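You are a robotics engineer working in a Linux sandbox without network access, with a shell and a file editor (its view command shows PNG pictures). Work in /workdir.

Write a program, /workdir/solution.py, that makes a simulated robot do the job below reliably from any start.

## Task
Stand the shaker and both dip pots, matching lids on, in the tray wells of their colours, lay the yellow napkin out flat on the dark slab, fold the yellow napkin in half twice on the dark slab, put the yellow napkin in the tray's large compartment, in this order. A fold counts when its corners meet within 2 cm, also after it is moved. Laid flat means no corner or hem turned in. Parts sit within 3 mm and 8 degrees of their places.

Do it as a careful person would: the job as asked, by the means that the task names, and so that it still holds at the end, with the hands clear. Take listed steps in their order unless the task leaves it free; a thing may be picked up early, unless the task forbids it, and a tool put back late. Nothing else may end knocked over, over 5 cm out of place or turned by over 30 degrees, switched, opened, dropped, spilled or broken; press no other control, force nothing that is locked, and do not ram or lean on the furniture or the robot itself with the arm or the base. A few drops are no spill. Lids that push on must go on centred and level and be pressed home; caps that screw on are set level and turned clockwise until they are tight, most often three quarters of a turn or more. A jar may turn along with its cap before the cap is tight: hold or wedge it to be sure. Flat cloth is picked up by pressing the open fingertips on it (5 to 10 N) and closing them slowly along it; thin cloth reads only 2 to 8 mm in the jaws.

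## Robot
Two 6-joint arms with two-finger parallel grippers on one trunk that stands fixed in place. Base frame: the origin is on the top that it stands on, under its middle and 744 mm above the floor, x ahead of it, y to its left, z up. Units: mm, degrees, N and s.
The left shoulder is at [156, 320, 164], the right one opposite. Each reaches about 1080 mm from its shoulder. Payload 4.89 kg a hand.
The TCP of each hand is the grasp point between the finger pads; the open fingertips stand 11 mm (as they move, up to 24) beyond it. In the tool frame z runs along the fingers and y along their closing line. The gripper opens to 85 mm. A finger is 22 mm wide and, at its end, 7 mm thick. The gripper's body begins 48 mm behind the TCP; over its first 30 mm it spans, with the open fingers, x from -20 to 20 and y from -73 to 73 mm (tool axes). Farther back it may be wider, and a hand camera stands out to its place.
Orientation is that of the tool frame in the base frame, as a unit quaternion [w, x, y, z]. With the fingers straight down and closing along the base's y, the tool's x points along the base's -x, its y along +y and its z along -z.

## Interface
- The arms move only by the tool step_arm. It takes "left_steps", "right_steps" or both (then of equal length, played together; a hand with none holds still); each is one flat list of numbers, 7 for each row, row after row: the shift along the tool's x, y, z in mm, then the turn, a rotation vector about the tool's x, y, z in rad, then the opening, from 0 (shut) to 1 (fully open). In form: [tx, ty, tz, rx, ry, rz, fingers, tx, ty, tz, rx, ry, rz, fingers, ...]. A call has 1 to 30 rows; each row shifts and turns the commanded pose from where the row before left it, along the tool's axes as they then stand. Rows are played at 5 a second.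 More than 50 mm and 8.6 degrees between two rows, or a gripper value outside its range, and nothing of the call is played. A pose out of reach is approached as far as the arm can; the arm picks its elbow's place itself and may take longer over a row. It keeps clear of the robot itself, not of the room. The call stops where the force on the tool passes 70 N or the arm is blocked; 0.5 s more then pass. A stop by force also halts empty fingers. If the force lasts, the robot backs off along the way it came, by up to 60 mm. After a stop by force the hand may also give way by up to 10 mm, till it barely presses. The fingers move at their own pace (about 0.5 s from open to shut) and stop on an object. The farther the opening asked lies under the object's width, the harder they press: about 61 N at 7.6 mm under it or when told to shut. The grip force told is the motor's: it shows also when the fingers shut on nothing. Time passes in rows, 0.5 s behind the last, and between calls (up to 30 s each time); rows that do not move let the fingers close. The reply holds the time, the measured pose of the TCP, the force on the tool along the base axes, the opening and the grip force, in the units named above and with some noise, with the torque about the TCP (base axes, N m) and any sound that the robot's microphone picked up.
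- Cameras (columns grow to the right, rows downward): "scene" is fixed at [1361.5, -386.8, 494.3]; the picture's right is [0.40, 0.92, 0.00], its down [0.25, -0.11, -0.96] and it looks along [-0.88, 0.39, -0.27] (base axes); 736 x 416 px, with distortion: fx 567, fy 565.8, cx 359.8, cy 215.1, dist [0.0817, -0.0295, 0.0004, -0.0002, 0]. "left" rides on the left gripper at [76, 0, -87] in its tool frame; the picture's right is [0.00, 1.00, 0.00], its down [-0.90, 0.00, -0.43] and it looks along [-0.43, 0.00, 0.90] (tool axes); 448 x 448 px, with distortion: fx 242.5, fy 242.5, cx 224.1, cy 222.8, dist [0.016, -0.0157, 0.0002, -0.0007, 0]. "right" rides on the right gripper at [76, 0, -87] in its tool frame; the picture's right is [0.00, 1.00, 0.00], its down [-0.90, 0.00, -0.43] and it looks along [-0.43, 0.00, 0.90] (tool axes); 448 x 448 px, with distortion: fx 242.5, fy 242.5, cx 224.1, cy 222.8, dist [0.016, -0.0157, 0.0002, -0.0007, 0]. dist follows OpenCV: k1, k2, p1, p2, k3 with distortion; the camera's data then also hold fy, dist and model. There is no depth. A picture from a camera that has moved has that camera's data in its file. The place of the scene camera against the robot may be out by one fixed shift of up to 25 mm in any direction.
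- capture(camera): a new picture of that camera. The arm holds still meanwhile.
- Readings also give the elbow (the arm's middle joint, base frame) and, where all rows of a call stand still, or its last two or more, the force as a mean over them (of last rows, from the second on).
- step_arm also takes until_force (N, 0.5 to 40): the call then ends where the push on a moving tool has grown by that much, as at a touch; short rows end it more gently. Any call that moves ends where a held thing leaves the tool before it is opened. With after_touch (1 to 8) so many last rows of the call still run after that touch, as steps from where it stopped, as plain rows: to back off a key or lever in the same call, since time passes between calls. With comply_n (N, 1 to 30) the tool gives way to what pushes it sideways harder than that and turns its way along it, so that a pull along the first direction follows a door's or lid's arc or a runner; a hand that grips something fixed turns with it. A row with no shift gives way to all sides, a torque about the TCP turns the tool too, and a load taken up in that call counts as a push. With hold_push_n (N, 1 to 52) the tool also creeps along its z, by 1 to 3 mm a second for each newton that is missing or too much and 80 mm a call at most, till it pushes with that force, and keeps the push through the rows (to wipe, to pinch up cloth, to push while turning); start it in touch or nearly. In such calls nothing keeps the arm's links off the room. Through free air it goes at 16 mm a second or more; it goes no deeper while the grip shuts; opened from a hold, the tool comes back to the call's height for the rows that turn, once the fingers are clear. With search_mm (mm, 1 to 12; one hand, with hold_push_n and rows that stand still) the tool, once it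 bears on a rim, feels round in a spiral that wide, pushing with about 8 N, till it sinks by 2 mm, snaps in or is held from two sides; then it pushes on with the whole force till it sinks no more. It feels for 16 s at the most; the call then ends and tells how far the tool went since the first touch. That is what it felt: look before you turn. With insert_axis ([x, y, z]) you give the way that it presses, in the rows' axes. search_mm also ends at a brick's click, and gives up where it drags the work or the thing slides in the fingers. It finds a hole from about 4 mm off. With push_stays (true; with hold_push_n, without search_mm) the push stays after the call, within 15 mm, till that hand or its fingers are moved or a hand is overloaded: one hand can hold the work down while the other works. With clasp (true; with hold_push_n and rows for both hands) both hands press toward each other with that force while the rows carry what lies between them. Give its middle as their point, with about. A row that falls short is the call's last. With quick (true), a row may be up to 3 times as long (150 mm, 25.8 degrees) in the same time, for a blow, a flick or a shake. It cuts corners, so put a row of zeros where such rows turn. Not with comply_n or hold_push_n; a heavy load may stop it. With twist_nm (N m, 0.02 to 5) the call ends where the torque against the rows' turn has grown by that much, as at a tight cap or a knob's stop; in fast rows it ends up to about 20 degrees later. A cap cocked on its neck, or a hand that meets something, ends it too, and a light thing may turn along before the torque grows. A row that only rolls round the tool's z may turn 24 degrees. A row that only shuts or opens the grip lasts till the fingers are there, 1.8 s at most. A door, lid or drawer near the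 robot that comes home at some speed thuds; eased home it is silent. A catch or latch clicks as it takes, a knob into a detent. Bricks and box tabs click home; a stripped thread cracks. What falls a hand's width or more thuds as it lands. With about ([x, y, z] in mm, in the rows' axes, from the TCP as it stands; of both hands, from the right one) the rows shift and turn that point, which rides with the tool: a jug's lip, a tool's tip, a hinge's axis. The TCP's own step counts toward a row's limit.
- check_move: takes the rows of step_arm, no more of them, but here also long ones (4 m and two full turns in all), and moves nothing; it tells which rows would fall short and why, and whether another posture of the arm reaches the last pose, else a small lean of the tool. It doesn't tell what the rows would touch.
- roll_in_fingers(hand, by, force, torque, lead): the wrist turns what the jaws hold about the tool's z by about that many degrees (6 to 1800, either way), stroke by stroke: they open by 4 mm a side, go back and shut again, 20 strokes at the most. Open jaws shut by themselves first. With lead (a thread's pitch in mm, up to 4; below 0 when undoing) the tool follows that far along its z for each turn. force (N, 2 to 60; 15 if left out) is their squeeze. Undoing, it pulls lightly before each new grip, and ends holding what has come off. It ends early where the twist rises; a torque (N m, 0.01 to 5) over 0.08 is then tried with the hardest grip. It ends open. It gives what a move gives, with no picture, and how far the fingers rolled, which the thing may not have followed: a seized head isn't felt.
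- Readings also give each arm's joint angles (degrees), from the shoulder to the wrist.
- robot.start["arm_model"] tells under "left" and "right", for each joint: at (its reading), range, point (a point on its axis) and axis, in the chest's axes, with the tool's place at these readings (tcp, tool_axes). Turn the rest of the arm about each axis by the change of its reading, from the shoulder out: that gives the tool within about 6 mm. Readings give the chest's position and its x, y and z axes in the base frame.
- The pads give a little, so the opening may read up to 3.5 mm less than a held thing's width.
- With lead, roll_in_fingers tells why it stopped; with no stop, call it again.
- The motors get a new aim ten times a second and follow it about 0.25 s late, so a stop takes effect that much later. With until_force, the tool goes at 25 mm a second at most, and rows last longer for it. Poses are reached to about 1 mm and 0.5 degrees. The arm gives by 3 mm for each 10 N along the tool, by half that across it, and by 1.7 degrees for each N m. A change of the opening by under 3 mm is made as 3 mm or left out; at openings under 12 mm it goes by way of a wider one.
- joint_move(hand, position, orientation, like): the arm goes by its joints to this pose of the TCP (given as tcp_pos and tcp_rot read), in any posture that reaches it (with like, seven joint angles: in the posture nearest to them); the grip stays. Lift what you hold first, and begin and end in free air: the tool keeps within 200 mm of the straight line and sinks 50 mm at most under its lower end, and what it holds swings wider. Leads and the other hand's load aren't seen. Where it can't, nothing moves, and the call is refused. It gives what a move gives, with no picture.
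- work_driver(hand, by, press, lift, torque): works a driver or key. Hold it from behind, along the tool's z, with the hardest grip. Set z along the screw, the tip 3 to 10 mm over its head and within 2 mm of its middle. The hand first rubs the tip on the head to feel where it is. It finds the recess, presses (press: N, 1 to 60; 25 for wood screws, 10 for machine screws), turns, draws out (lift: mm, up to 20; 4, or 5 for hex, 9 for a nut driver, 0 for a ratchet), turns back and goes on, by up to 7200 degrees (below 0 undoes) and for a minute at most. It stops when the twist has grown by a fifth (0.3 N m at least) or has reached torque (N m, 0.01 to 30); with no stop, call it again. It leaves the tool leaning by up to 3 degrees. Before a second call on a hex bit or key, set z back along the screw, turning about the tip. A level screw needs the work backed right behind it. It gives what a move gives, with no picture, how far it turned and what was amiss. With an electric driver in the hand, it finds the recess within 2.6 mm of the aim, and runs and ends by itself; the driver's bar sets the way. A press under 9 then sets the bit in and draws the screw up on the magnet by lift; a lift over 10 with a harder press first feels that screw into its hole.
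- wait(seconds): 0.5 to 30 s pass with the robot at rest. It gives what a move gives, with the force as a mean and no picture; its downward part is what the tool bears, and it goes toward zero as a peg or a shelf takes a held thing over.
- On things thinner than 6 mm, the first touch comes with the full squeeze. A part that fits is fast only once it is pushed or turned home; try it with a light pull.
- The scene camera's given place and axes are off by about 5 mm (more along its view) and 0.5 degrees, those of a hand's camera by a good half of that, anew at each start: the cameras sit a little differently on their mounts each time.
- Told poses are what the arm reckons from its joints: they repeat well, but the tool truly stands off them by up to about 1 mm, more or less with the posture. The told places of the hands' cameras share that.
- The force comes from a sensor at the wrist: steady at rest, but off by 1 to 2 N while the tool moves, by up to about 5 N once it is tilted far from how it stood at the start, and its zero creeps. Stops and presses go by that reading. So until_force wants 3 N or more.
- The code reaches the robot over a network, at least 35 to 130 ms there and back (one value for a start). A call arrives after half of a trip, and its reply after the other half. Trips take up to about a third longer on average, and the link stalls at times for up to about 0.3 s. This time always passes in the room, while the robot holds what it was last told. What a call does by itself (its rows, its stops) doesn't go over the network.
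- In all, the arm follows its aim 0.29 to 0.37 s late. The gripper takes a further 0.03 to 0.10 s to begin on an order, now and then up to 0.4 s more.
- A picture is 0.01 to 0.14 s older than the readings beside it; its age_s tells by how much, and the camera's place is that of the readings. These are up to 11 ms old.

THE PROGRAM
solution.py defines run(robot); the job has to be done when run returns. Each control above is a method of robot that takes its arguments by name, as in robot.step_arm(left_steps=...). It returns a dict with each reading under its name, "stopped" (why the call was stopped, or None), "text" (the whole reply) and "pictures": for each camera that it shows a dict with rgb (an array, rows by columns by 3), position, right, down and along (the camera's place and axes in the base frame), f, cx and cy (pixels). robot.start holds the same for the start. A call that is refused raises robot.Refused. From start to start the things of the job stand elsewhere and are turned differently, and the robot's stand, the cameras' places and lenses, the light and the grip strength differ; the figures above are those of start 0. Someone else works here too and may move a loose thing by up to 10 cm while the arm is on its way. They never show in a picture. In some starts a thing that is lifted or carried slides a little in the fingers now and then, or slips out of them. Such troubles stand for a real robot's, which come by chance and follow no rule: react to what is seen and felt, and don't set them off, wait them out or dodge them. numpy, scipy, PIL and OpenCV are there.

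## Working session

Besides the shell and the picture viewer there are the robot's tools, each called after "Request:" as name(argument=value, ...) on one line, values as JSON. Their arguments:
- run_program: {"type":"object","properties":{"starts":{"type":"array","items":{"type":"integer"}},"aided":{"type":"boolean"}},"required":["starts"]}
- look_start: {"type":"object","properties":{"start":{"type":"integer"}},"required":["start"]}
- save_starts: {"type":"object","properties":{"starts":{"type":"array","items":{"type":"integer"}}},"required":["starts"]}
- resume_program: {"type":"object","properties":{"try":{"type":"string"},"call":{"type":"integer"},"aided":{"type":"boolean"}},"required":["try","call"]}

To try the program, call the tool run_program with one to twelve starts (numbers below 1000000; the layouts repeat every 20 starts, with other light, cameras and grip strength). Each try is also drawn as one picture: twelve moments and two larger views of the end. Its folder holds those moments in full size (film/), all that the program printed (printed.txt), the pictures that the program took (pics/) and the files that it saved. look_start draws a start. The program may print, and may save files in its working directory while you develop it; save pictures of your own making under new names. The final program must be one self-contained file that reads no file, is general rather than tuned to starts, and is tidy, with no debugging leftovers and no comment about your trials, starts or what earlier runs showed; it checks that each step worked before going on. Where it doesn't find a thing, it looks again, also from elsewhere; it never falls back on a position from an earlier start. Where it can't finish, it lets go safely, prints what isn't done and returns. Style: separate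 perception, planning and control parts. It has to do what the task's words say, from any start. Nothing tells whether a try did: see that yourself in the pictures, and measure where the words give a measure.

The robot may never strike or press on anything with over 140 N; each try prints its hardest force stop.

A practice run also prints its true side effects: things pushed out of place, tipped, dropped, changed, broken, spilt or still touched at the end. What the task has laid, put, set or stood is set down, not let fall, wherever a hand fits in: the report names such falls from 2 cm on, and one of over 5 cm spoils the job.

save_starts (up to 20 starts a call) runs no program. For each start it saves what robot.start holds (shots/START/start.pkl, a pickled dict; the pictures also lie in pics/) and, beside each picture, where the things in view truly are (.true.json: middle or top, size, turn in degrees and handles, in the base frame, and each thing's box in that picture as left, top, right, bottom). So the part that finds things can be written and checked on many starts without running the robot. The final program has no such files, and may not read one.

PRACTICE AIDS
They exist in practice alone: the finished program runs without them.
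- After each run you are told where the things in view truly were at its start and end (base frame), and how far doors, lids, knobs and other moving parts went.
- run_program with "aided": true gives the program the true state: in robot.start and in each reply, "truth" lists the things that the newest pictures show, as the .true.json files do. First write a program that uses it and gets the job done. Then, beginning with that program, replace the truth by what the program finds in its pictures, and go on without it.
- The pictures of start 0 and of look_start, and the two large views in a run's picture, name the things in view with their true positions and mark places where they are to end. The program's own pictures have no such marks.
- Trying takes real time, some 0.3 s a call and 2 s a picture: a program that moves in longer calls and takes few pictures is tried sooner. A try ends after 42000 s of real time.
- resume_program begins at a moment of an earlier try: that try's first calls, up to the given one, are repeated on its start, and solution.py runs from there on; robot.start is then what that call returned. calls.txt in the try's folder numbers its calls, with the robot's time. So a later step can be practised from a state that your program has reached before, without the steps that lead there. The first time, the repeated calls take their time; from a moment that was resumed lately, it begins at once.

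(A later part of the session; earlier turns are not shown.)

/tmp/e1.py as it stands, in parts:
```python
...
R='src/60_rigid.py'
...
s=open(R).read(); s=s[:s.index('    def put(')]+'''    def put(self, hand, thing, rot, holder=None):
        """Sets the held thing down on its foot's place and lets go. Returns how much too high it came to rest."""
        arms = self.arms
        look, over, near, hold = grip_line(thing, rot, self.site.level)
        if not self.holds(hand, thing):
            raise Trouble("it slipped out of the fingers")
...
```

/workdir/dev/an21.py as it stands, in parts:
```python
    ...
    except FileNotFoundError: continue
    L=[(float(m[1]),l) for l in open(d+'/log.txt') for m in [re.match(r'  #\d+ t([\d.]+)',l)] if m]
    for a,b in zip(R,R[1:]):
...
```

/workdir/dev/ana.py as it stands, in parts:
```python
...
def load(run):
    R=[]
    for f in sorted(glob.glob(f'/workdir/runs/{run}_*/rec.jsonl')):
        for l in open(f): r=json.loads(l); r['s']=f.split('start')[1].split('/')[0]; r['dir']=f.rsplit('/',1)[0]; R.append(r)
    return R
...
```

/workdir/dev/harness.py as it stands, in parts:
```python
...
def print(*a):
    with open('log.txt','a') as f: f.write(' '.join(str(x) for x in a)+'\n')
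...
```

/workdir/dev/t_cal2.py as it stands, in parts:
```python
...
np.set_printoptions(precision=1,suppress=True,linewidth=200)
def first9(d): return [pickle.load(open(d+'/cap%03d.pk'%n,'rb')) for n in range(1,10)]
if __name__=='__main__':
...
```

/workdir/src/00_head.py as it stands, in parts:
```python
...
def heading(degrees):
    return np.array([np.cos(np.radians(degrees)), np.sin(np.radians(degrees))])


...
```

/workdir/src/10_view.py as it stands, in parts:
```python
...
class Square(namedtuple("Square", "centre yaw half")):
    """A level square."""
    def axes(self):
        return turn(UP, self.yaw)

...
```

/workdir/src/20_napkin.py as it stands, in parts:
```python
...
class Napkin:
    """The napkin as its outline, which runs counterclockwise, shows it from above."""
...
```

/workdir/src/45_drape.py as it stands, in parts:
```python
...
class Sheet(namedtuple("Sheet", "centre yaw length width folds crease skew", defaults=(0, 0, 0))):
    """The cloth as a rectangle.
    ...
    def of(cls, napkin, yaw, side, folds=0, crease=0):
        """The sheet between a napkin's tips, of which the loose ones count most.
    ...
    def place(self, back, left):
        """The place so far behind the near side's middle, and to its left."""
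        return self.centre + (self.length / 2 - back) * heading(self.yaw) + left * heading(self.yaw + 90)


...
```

View /tmp/m.png

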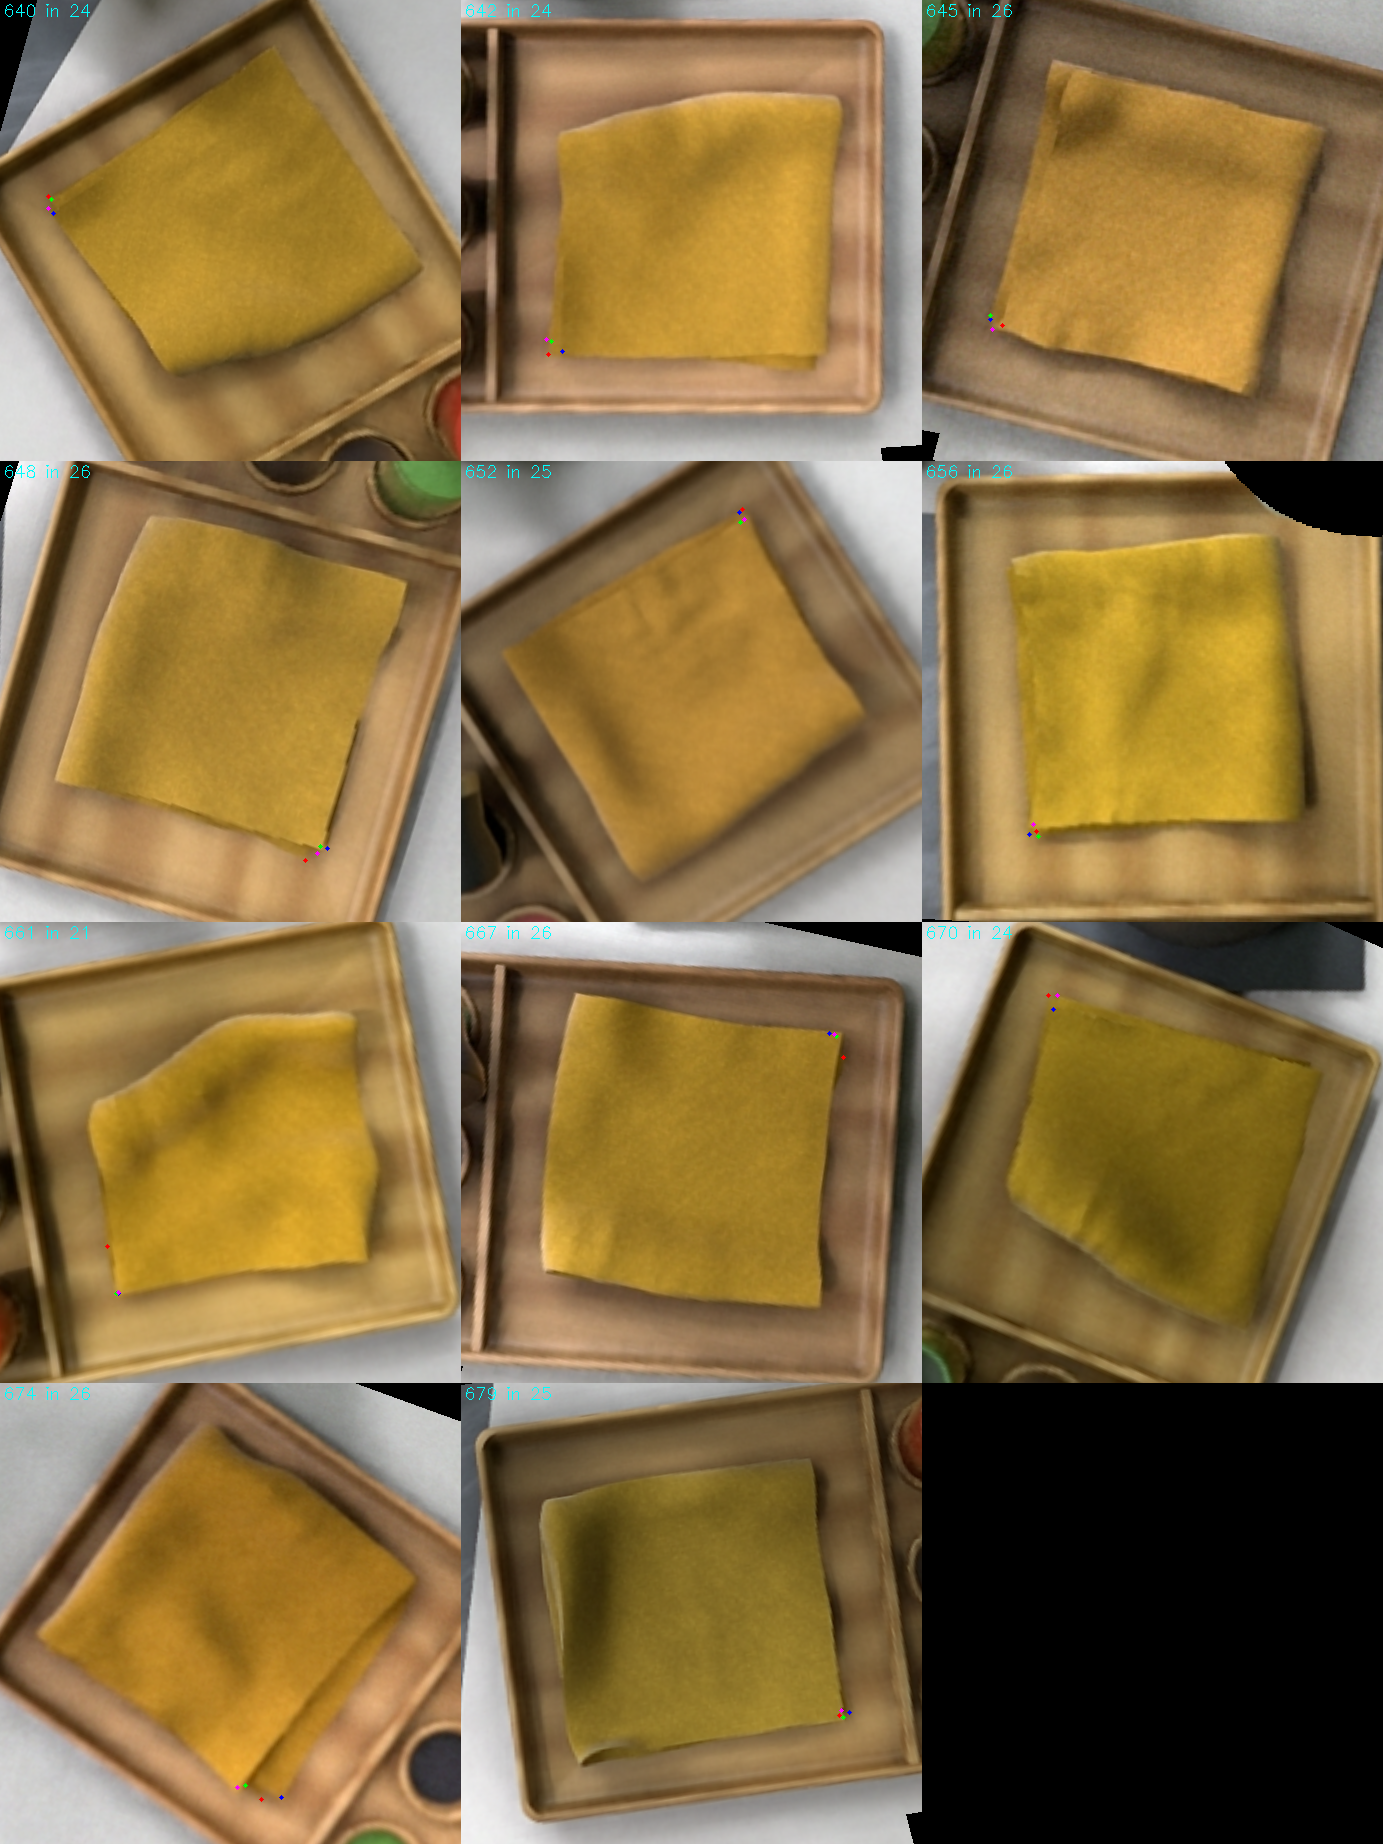

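```bash
cd /workdir; cat > dev/an22.py <<'E'
import re,glob,json,sys,collections,numpy as np
O=[]
for run in sys.argv[1:]:
  for d in sorted(glob.glob('/workdir/runs/%s_*'%run)):
    try: R=[json.loads(l) for l in open(d+'/rec.jsonl')]
    except FileNotFoundError: continue
    for a,b in zip(R,R[1:]):
        if b.get('kind')=='Stow' and b.get('held'):
            Q=np.array(b['Q']); S=np.linalg.norm(Q-np.roll(Q,1,0),axis=1); C=np.array(b['C1']); D=max(np.linalg.norm(p-q) for p in C for q in C)
            (h,hold),=b['holds'].items(); ins=np.linalg.norm((np.mean(b['Cr'],0)-b['Pr'][0])[:2])
            O.append((round(S.min()),'%s %s D%d box%d fill%.2f lean%d %s %s%s way%d in%d j%d %s'%(run,d[-4:],D,min(b['box'][2:]),b['area']/np.prod(b['box'][2:]),b['grasp']['lean'],b['leans'],h[0],hold[1:],(b['lay']['yaw']-b['comp'][1]+5)%360//90*90,ins,b['judged'],b['var'] or '')))
for o in sorted(O): print(*o)
E
python3 dev/an22.py 037 040 | tr -d "[]'"
```

```text
66 037 2062 D15 box161 fill0.72 lean-55 0, 35 r-90, 0 way180 in53 j0 {peel: 1.05, ci: 54}
73 037 2047 D15 box163 fill0.70 lean-55 0, 35 l-90, 0 way270 in42 j0 {peel: 0.85, ci: 46}
80 037 1996 D8 box160 fill0.78 lean-55 0, 35 r-90, 0 way180 in51 j0 {peel: 1.05, ci: 54}
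94 037 2158 D20 box159 fill0.80 lean-55 0, 35 r90, 0 way270 in50 j0 {peel: 1.05, ci: 54}
107 040 2661 D28 box146 fill0.85 lean55 0, 35 l90, 0 way180 in48 j0 
117 040 2670 D13 box156 fill0.87 lean55 0, 35 l90, 30 way90 in38 j0 
125 040 2640 D13 box157 fill0.90 lean55 0, 35 l90, 0 way90 in50 j4 
126 037 2085 D27 box153 fill0.87 lean55 0, 35 r90, 0 way270 in39 j0 {peel: 0.85, ci: 46}
131 040 2642 D13 box155 fill0.89 lean55 0, 35 l90, 0 way180 in45 j4 
140 037 1974 D23 box157 fill0.89 lean55 0, 35 l90, 15 way90 in57 j4 {peel: 0.85, ci: 54}
142 040 2652 D9 box156 fill0.93 lean55 0, 20 l-90, 0 way0 in47 j4 
146 037 2135 D18 box159 fill0.90 lean55 20, 20 l90, 15 way180 in41 j4 {peel: 0.85, ci: 54}
147 040 2674 D26 box165 fill0.90 lean55 0, 35 l90, 15 way90 in43 j4 
147 040 2679 D7 box160 fill0.91 lean55 0, 20 l-90, 0 way180 in47 j4 
150 040 2656 D11 box160 fill0.94 lean55 0, 35 r90, -15 way180 in51 j4 
151 040 2648 D14 box161 fill0.92 lean55 0, 35 l90, 0 way0 in44 j4 
152 037 2112 D15 box159 fill0.93 lean55 0, 20 l90, -15 way180 in46 j4 {peel: 1.05, ci: 54}
153 037 1920 D11 box163 fill0.92 lean55 0, 35 l90, 0 way90 in50 j4 {peel: 0.85, ci: 54}
153 037 1948 D12 box166 fill0.92 lean-55 0, 35 l-90, 0 way0 in54 j3 {peel: 1.05, ci: 54}
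153 037 2039 D13 box158 fill0.94 lean55 0, 20 l-90, 0 way180 in51 j4 {peel: 1.05, ci: 54}
153 037 2135 D37 box163 fill0.93 lean-55 0, 35 l-90, 0 way180 in44 j3 {peel: 0.85, ci: 46}
154 037 2085 D36 box163 fill0.91 lean-55 0, 35 r-90, 0 way270 in46 j3 {peel: 0.85, ci: 54}
154 040 2645 D9 box162 fill0.93 lean55 0, 35 l90, 0 way270 in48 j4 
154 040 2667 D16 box165 fill0.91 lean40 0, 0 r-90, -30 way90 in43 j4 
155 037 1920 D13 box164 fill0.93 lean-55 0, 35 l-90, -15 way90 in49 j3 {peel: 0.85, ci: 62}
155 037 2112 D7 box161 fill0.95 lean55 0, 35 r90, -15 way180 in48 j3 {peel: 1.05, ci: 54}
155 037 2135 D40 box160 fill0.94 lean55 0, 35 l90, 0 way180 in54 j3 {peel: 0.85, ci: 62}
156 037 1920 D10 box161 fill0.95 lean55 0, 35 l90, 15 way90 in48 j3 {peel: 0.85, ci: 54}
156 037 2047 D14 box164 fill0.96 lean-55 0, 35 l-90, 0 way270 in56 j3 {peel: 0.85, ci: 54}
157 037 1920 D19 box168 fill0.94 lean55 0, 35 r90, 0 way90 in42 j3 {peel: 0.85, ci: 46}
157 037 1948 D10 box164 fill0.96 lean55 0, 35 r-90, 0 way0 in54 j3 {peel: 1.05, ci: 54}
157 037 1948 D13 box164 fill0.94 lean55 0, 35 l90, 0 way0 in52 j4 {peel: 1.05, ci: 54}
157 037 2047 D13 box164 fill0.95 lean55 0, 35 r90, 0 way270 in51 j3 {peel: 0.85, ci: 54}
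158 037 1974 D13 box163 fill0.94 lean-55 0, 35 r-90, 0 way90 in54 j3 {peel: 0.85, ci: 54}
158 037 2039 D12 box162 fill0.95 lean55 0, 35 r90, 0 way0 in54 j3 {peel: 1.05, ci: 54}
158 037 2039 D14 box162 fill0.95 lean-55 0, 35 r-90, 0 way0 in58 j3 {peel: 1.05, ci: 62}
158 037 2112 D12 box163 fill0.94 lean-55 0, 35 l-90, 0 way180 in60 j3 {peel: 1.05, ci: 62}
158 037 2112 D6 box164 fill0.94 lean-55 0, 35 l-90, 0 way180 in54 j3 {peel: 1.05, ci: 54}
159 037 1974 D10 box163 fill0.95 lean55 0, 35 r90, -15 way90 in62 j3 {peel: 0.85, ci: 54}
159 037 2039 D16 box163 fill0.95 lean55 0, 35 l90, 0 way0 in45 j3 {peel: 1.05, ci: 46}
159 037 2039 D18 box164 fill0.94 lean-55 0, 35 r-90, 0 way0 in51 j3 {peel: 1.05, ci: 54}
159 037 2085 D36 box161 fill0.93 lean55 0, 35 r90, 0 way270 in54 j3 {peel: 0.85, ci: 54}
159 037 2112 D10 box164 fill0.94 lean55 0, 35 r90, 0 way180 in47 j3 {peel: 1.05, ci: 46}
159 037 2135 D21 box163 fill0.95 lean-55 0, 35 l-90, 0 way180 in57 j3 {peel: 0.85, ci: 54}
160 037 1948 D12 box165 fill0.94 lean-55 0, 35 l-90, 0 way0 in57 j3 {peel: 1.05, ci: 62}
160 037 1948 D16 box165 fill0.93 lean55 0, 35 r90, 0 way0 in42 j3 {peel: 1.05, ci: 46}
161 037 1974 D15 box166 fill0.94 lean-55 0, 35 r-90, 0 way90 in46 j3 {peel: 0.85, ci: 46}
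161 037 2135 D23 box164 fill0.95 lean55 0, 35 l90, 0 way180 in52 j3 {peel: 0.85, ci: 54}
163 037 1920 D18 box167 fill0.95 lean-55 0, 35 l-90, 0 way90 in51 j3 {peel: 0.85, ci: 54}
163 037 1974 D19 box166 fill0.95 lean55 0, 35 r90, -15 way90 in51 j3 {peel: 0.85, ci: 62}
```

```bash
cd /workdir; cat > dev/wp.py <<'E'
"""python3 dev/wp.py RUN tagregex startregex cols [size]: raw wrist pictures"""
import sys,glob,re,pickle,cv2,numpy as np
a=sys.argv; ims=[]; sz=int(a[5]) if len(a)>5 else 300
for d in sorted(glob.glob('runs/%s_*'%a[1])):
    if not re.search(a[3],d.split('start')[1]): continue
    for l in open(d+'/log.txt'):
        w=l.split()
        if w and w[0]=='tag' and re.search(a[2],w[2]):
            im=cv2.resize(np.asarray(pickle.load(open(d+'/cap%03d.pk'%int(w[1]),'rb'))['pic']['rgb'])[...,::-1],(sz,sz),interpolation=cv2.INTER_AREA)
            ims.append(cv2.putText(im,d[-3:]+' '+' '.join(w[2:]),(2,13),0,.45,(255,255,0)))
n=int(a[4]); ims+=[ims[0]*0]*(-len(ims)%n); cv2.imwrite('/tmp/m.png',np.vstack([np.hstack(ims[i:i+n]) for i in range(0,len(ims),n)]))
E
python3 dev/wp.py 040 'w[hd]in' '640|661|670|642|645|648' 4 330
```

```text
(no output)
```

View /tmp/m.png

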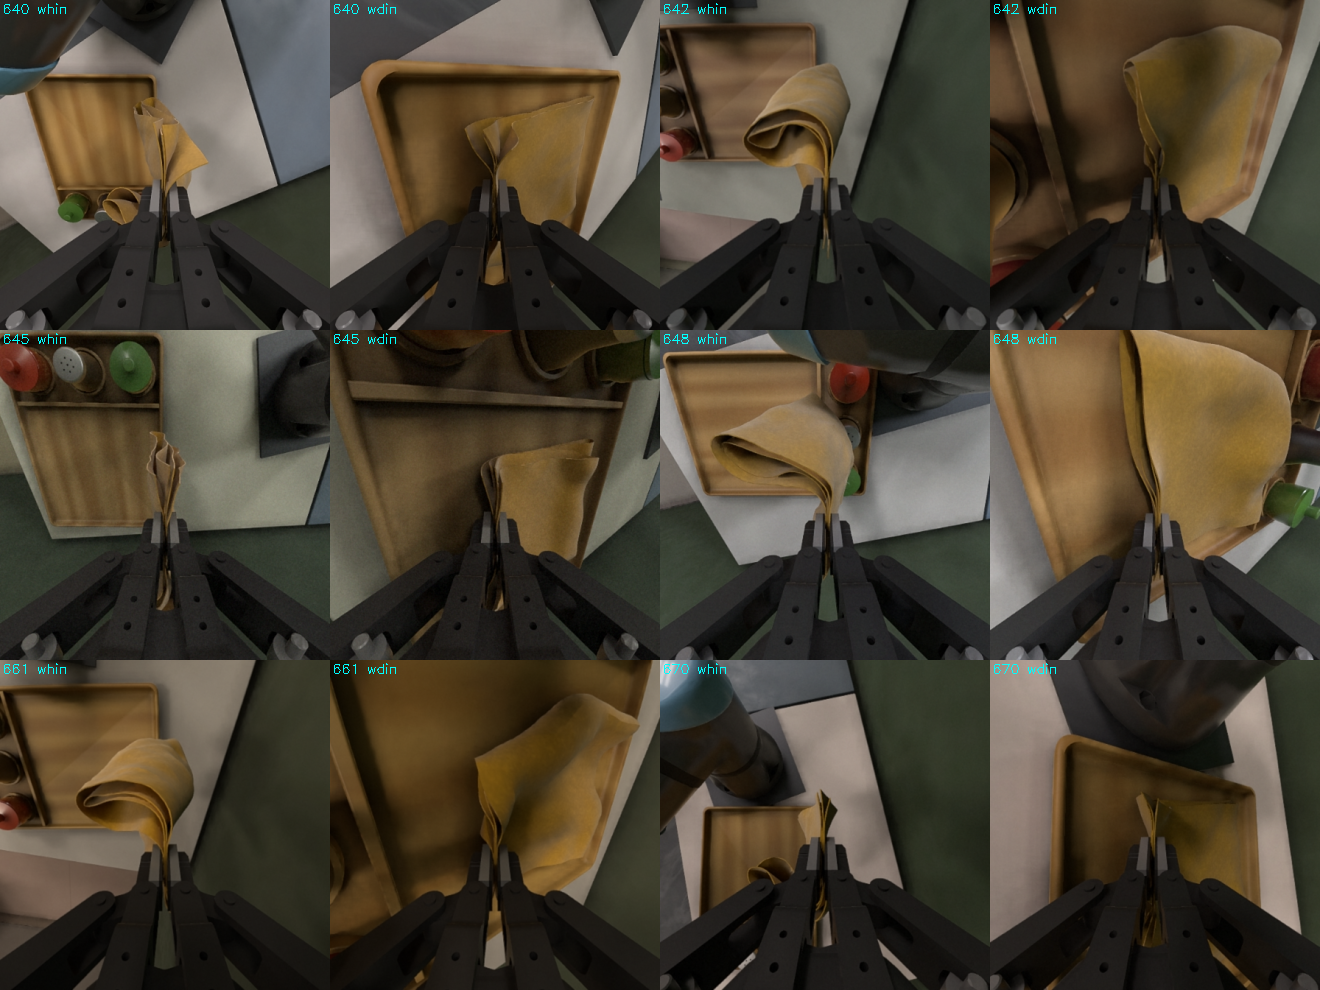

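```bash
cd /workdir; python3 - <<'E'
import glob,pickle
p=1
for d in sorted(glob.glob('runs/040_*')):
    for l in open(d+'/log.txt'):
        w=l.split()
        if w and w[0]=='tag' and w[2]=='wdin':
            T=pickle.load(open(d+'/cap%03d.pk'%int(w[1]),'rb'))['truth']; t=T['yellow napkin']
            if p: print(t); print(T['bamboo tasting tray']); p=0
            print(d[-4:],t['lies_open'],t.get('size'),end=' | ')
E
```

```text
{'name': 'yellow napkin', 'centre': [322.0, 474.0, 7.0], 'corners': [[404.0, 446.0, 10.0], [344.0, 588.0, 2.0], [214.0, 499.0, 5.0], [300.0, 372.0, 16.0]], 'top_z': 39.0, 'own_corners': [[300.0, 372.0, 16.0], [300.0, 389.0, 39.0], [296.0, 378.0, 22.0], [300.0, 379.0, 26.0]], 'lies_open': 0.23}
{'name': 'bamboo tasting tray', 'centre': [371.0, 497.0, 5.0], 'size': [229.0, 314.0, 19.0], 'yaw': -59.0, 'tilt': 0, 'foot_top_z': [-4.0, 15.0]}
2640 0.23 None | 2642 0.23 None | 2645 0.25 None | 2648 0.25 None | 2652 0.23 None | 2656 0.24 None | 2661 0.2 None | 2667 0.23 None | 2670 0.22 None | 2674 0.25 None | 2679 0.24 None | 
```

```bash
cd /workdir; n=$(grep -n "blocked" runs/040_start2674/log.txt | head -1 | cut -d: -f1); sed -n "$((n-4)),$((n+1))p" runs/040_start2674/log.txt | cut -c1-170; cat dev/base.py | head -30; cat > dev/t_sm.py <<'E'
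import json,sys,glob
exec(''.join(open(f).read() for f in sorted(glob.glob('/workdir/src/*.py'))))
R=[json.loads(l) for l in open('/workdir/runs/%s/rec.jsonl'%sys.argv[1])]
for r in R:
    if r['judged']==1:
        nap=Napkin(np.array(r['outline'])); sl=Square(np.array(r['slab'][0]),*r['slab'][1:]); s=Sheet.of(nap,sl.yaw,r['side'])
        ends=np.array([s.place(s.overhang,k*s.width) for k in(-.4,.4)])
        print(r['tag'],((ends-sl.centre[:2])@heading(sl.yaw)-r['brink']).round(),'yaw',round(s.yaw-sl.yaw,1),'left',round((s.centre-sl.centre[:2])@heading(sl.yaw+90)),'w',round(s.width),'skew',round(s.skew),'planned left',round((np.array(r['lay']['centre'])-sl.centre)@sl.axes()[:,1]))
E
python3 dev/t_sm.py 040_start2640
```

```text
  #254 t556.6 step L [524.1, 380.8, 50.7] F[1.4, 1.0, -0.3] w58.3 g0  
  #255 t558.5 step L [524.2, 380.4, 24.9] F[2.0, 0.7, 0.1] w58.3 g0  
  #256 t559.9 step L [525.0, 379.9, 25.1] F[2.0, 0.9, 1.1] w35.6 g38  
  #257 t561.0 step L [525.0, 379.8, 50.7] F[2.3, 0.6, -1.6] w35.6 g38  
  #258 t565.4 step L [520.5, 396.6, 110.8] F[-2.8, -0.4, -0.6] w35.6 g38 stopped in row 15 (left hand): the arm was blocked (forearm on something outside); the commanded 
  #259 t567.2 step L [519.5, 391.7, 111.1] F[-2.8, 0.3, -1.2] w35.6 g38 stopped in row 1 (left hand): the arm was blocked (forearm on something outside); the commanded po
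import numpy as np, cv2, time, pickle
from scipy.spatial.transform import Rotation as Rot

def quat_to_R(q): return Rot.from_quat([q[1],q[2],q[3],q[0]]).as_matrix()
R_DOWN=np.diag([-1.,1,-1])
def toolR(yaw=0,tilt=0,roll=0):
    return Rot.from_euler('z',yaw,degrees=True).as_matrix()@R_DOWN@Rot.from_euler('y',tilt,degrees=True).as_matrix()@Rot.from_euler('x',roll,degrees=True).as_matrix()
class Bot:
    def __init__(s,robot):
        s.r=robot; s.last=robot.start; s.cmd={}; s.open={}; s.n=0
        for h in('left','right'):
            s.sync(h); s.open[h]=min(1.0,robot.start[h+'_width']/85) if robot.start[h+'_grip_force']<5 else 0.0
    def pos(s,h): return np.array(s.last[h+'_tcp_pos'],float)
    def rot(s,h): return quat_to_R(s.last[h+'_tcp_rot'])
    def sync(s,h): s.cmd[h]=(s.pos(h),s.rot(h))
    def rows(s,h,poses):
        p,R=s.cmd[h]; out=[]
        for q,Q,o in poses:
            out+=list(R.T@(q-p))+list(Rot.from_matrix(R.T@Q).as_rotvec())+[o]
            p,R=q,Q
        return [float(v) for v in out]
    def play(s,paths,**kw):
        n=len(next(iter(paths.values())))
        for i in range(0,n,30):
            a={h+'_steps':s.rows(h,P[i:i+30]) for h,P in paths.items()}
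            s.last=s.r.step_arm(**a,**kw)
            for h,P in paths.items():
                q,Q,o=P[i:i+30][-1]; s.cmd[h]=(q,Q); s.open[h]=o
            if s.last['stopped'] or kw:
                for h in paths: s.sync(h)
sh [-70. -67.] yaw -0.5 left 47 w 324 skew -3 planned left 40
sm [-7. -9.] yaw 0.4 left 44 w 320 skew -2 planned left 46
sm [-50. -59.] yaw 1.9 left 45 w 318 skew 3 planned left 42
sm [-7. -3.] yaw -0.9 left 27 w 317 skew 1 planned left 24
sm [-51. -55.] yaw 0.8 left 27 w 318 skew 4 planned left 26
sm [-7. -2.] yaw -1.0 left 31 w 316 skew -1 planned left 29
```

```bash
cd /workdir; n=$(grep -n "blocked" runs/040_start2674/log.txt | head -1 | cut -d: -f1); sed -n "$((n-9)),$((n-5))p;$((n+2)),$((n+12))p" runs/040_start2674/log.txt | cut -c1-130; ls runs/040_start2674/film; grep -c blocked runs/040_start2674/log.txt; grep blocked runs/040_start2674/log.txt | grep -o " t[0-9]*" | tr '\n' ' '; head -c 600 runs/040_start2674/calls.txt
```

```text
  #249 cap104 right
DROP grey shaker cap 104 tilt 98 z -8 at [-117.  172.] found (0.8, 97) astray
  #250 t545.8 step R [354.5, -10.0, 374.0] F[-0.6, -0.1, -0.3] w85.1 g0  
  #251 cap105 right
  #252 t554.6 step L [533.3, 262.9, 159.3] F[2.0, 1.0, -0.4] w85.1 g0  
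  #260 t570.4 step L [524.6, 379.6, 50.6] F[2.7, 0.9, -0.7] w35.6 g38  
  #261 t571.5 step L [524.6, 379.6, 52.4] F[1.7, 0.7, -1.3] w35.6 g38  
  #262 t576.3 step L [523.8, 379.6, 25.1] F[2.2, 0.6, 0.2] w35.6 g38 stopped in row 21 (left hand): the force on the tool changed 
  #263 t577.6 step L [523.8, 379.6, 25.0] F[2.4, 0.5, -0.2] w50.4 g0  
  #264 t580.0 step L [533.2, 263.7, 159.9] F[2.3, 0.8, -0.5] w85.1 g0  
Trouble: a move stopped in row 15 (left hand): the arm was blocked (forearm on something outside); the commanded pose is now the m
  #265 t581.1 step L [533.2, 263.8, 159.9] F[2.1, 0.7, -0.7] w85.1 g0 R [354.5, -10.1, 374.0] F[-0.6, -0.5, -0.7] w85.1 g0  
  #266 t582.2 step L [533.2, 263.8, 159.9] F[2.0, 0.9, -0.7] w85.1 g0 R [354.5, -10.1, 374.0] F[-0.5, -0.3, -0.7] w85.1 g0  
  #267 t585.0 step L [386.9, 432.8, 394.5] F[0.4, 0.0, -1.0] w85.1 g0  
  #268 cap106 left
  #269 t587.1 step L [440.2, 286.2, 366.8] F[-0.8, -0.1, 0.1] w85.1 g0  
00_0s.png
01_53s.png
02_138s.png
03_227s.png
04_366s.png
05_576s.png
06_897s.png
07_1106s.png
08_1368s.png
09_1696s.png
10_2349s.png
11_2649s.png
12
 t565  t  t  t  t567  t  t  t  t  t  t  t1003  t  t  t  t1004  t  t  t  t  t  t  t1326  t  t  t  t1327  t  t  t  t  t  t  t1488  t  t  t  t1490  t  t  t  t  t  t 1 3.3 s step_arm
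2 3.4 s capture
3 5.7 s step_arm
4 5.8 s capture
5 7.7 s step_arm
6 7.8 s capture
7 11.5 s step_arm
8 11.6 s capture
9 15.1 s step_arm
10 15.2 s capture
11 21.6 s step_arm
12 21.6 s capture
13 23.9 s step_arm
14 24.0 s capture
15 27.3 s step_arm
16 27.4 s capture
17 29.3 s step_arm
18 29.4 s capture
19 33.1 s step_arm
20 33.2 s capture
21 36.7 s step_arm
22 36.8 s capture
23 40.5 s step_arm
24 40.6 s capture
25 43.1 s step_arm
26 45.8 s step_arm
27 45.9 s capture
28 50.6 s step_arm
29 50.7 s capture
30 52.7 s step_arm
31 56.6 s step_arm
32 56.7 s capture
33 59.5 s step_arm
34 
```

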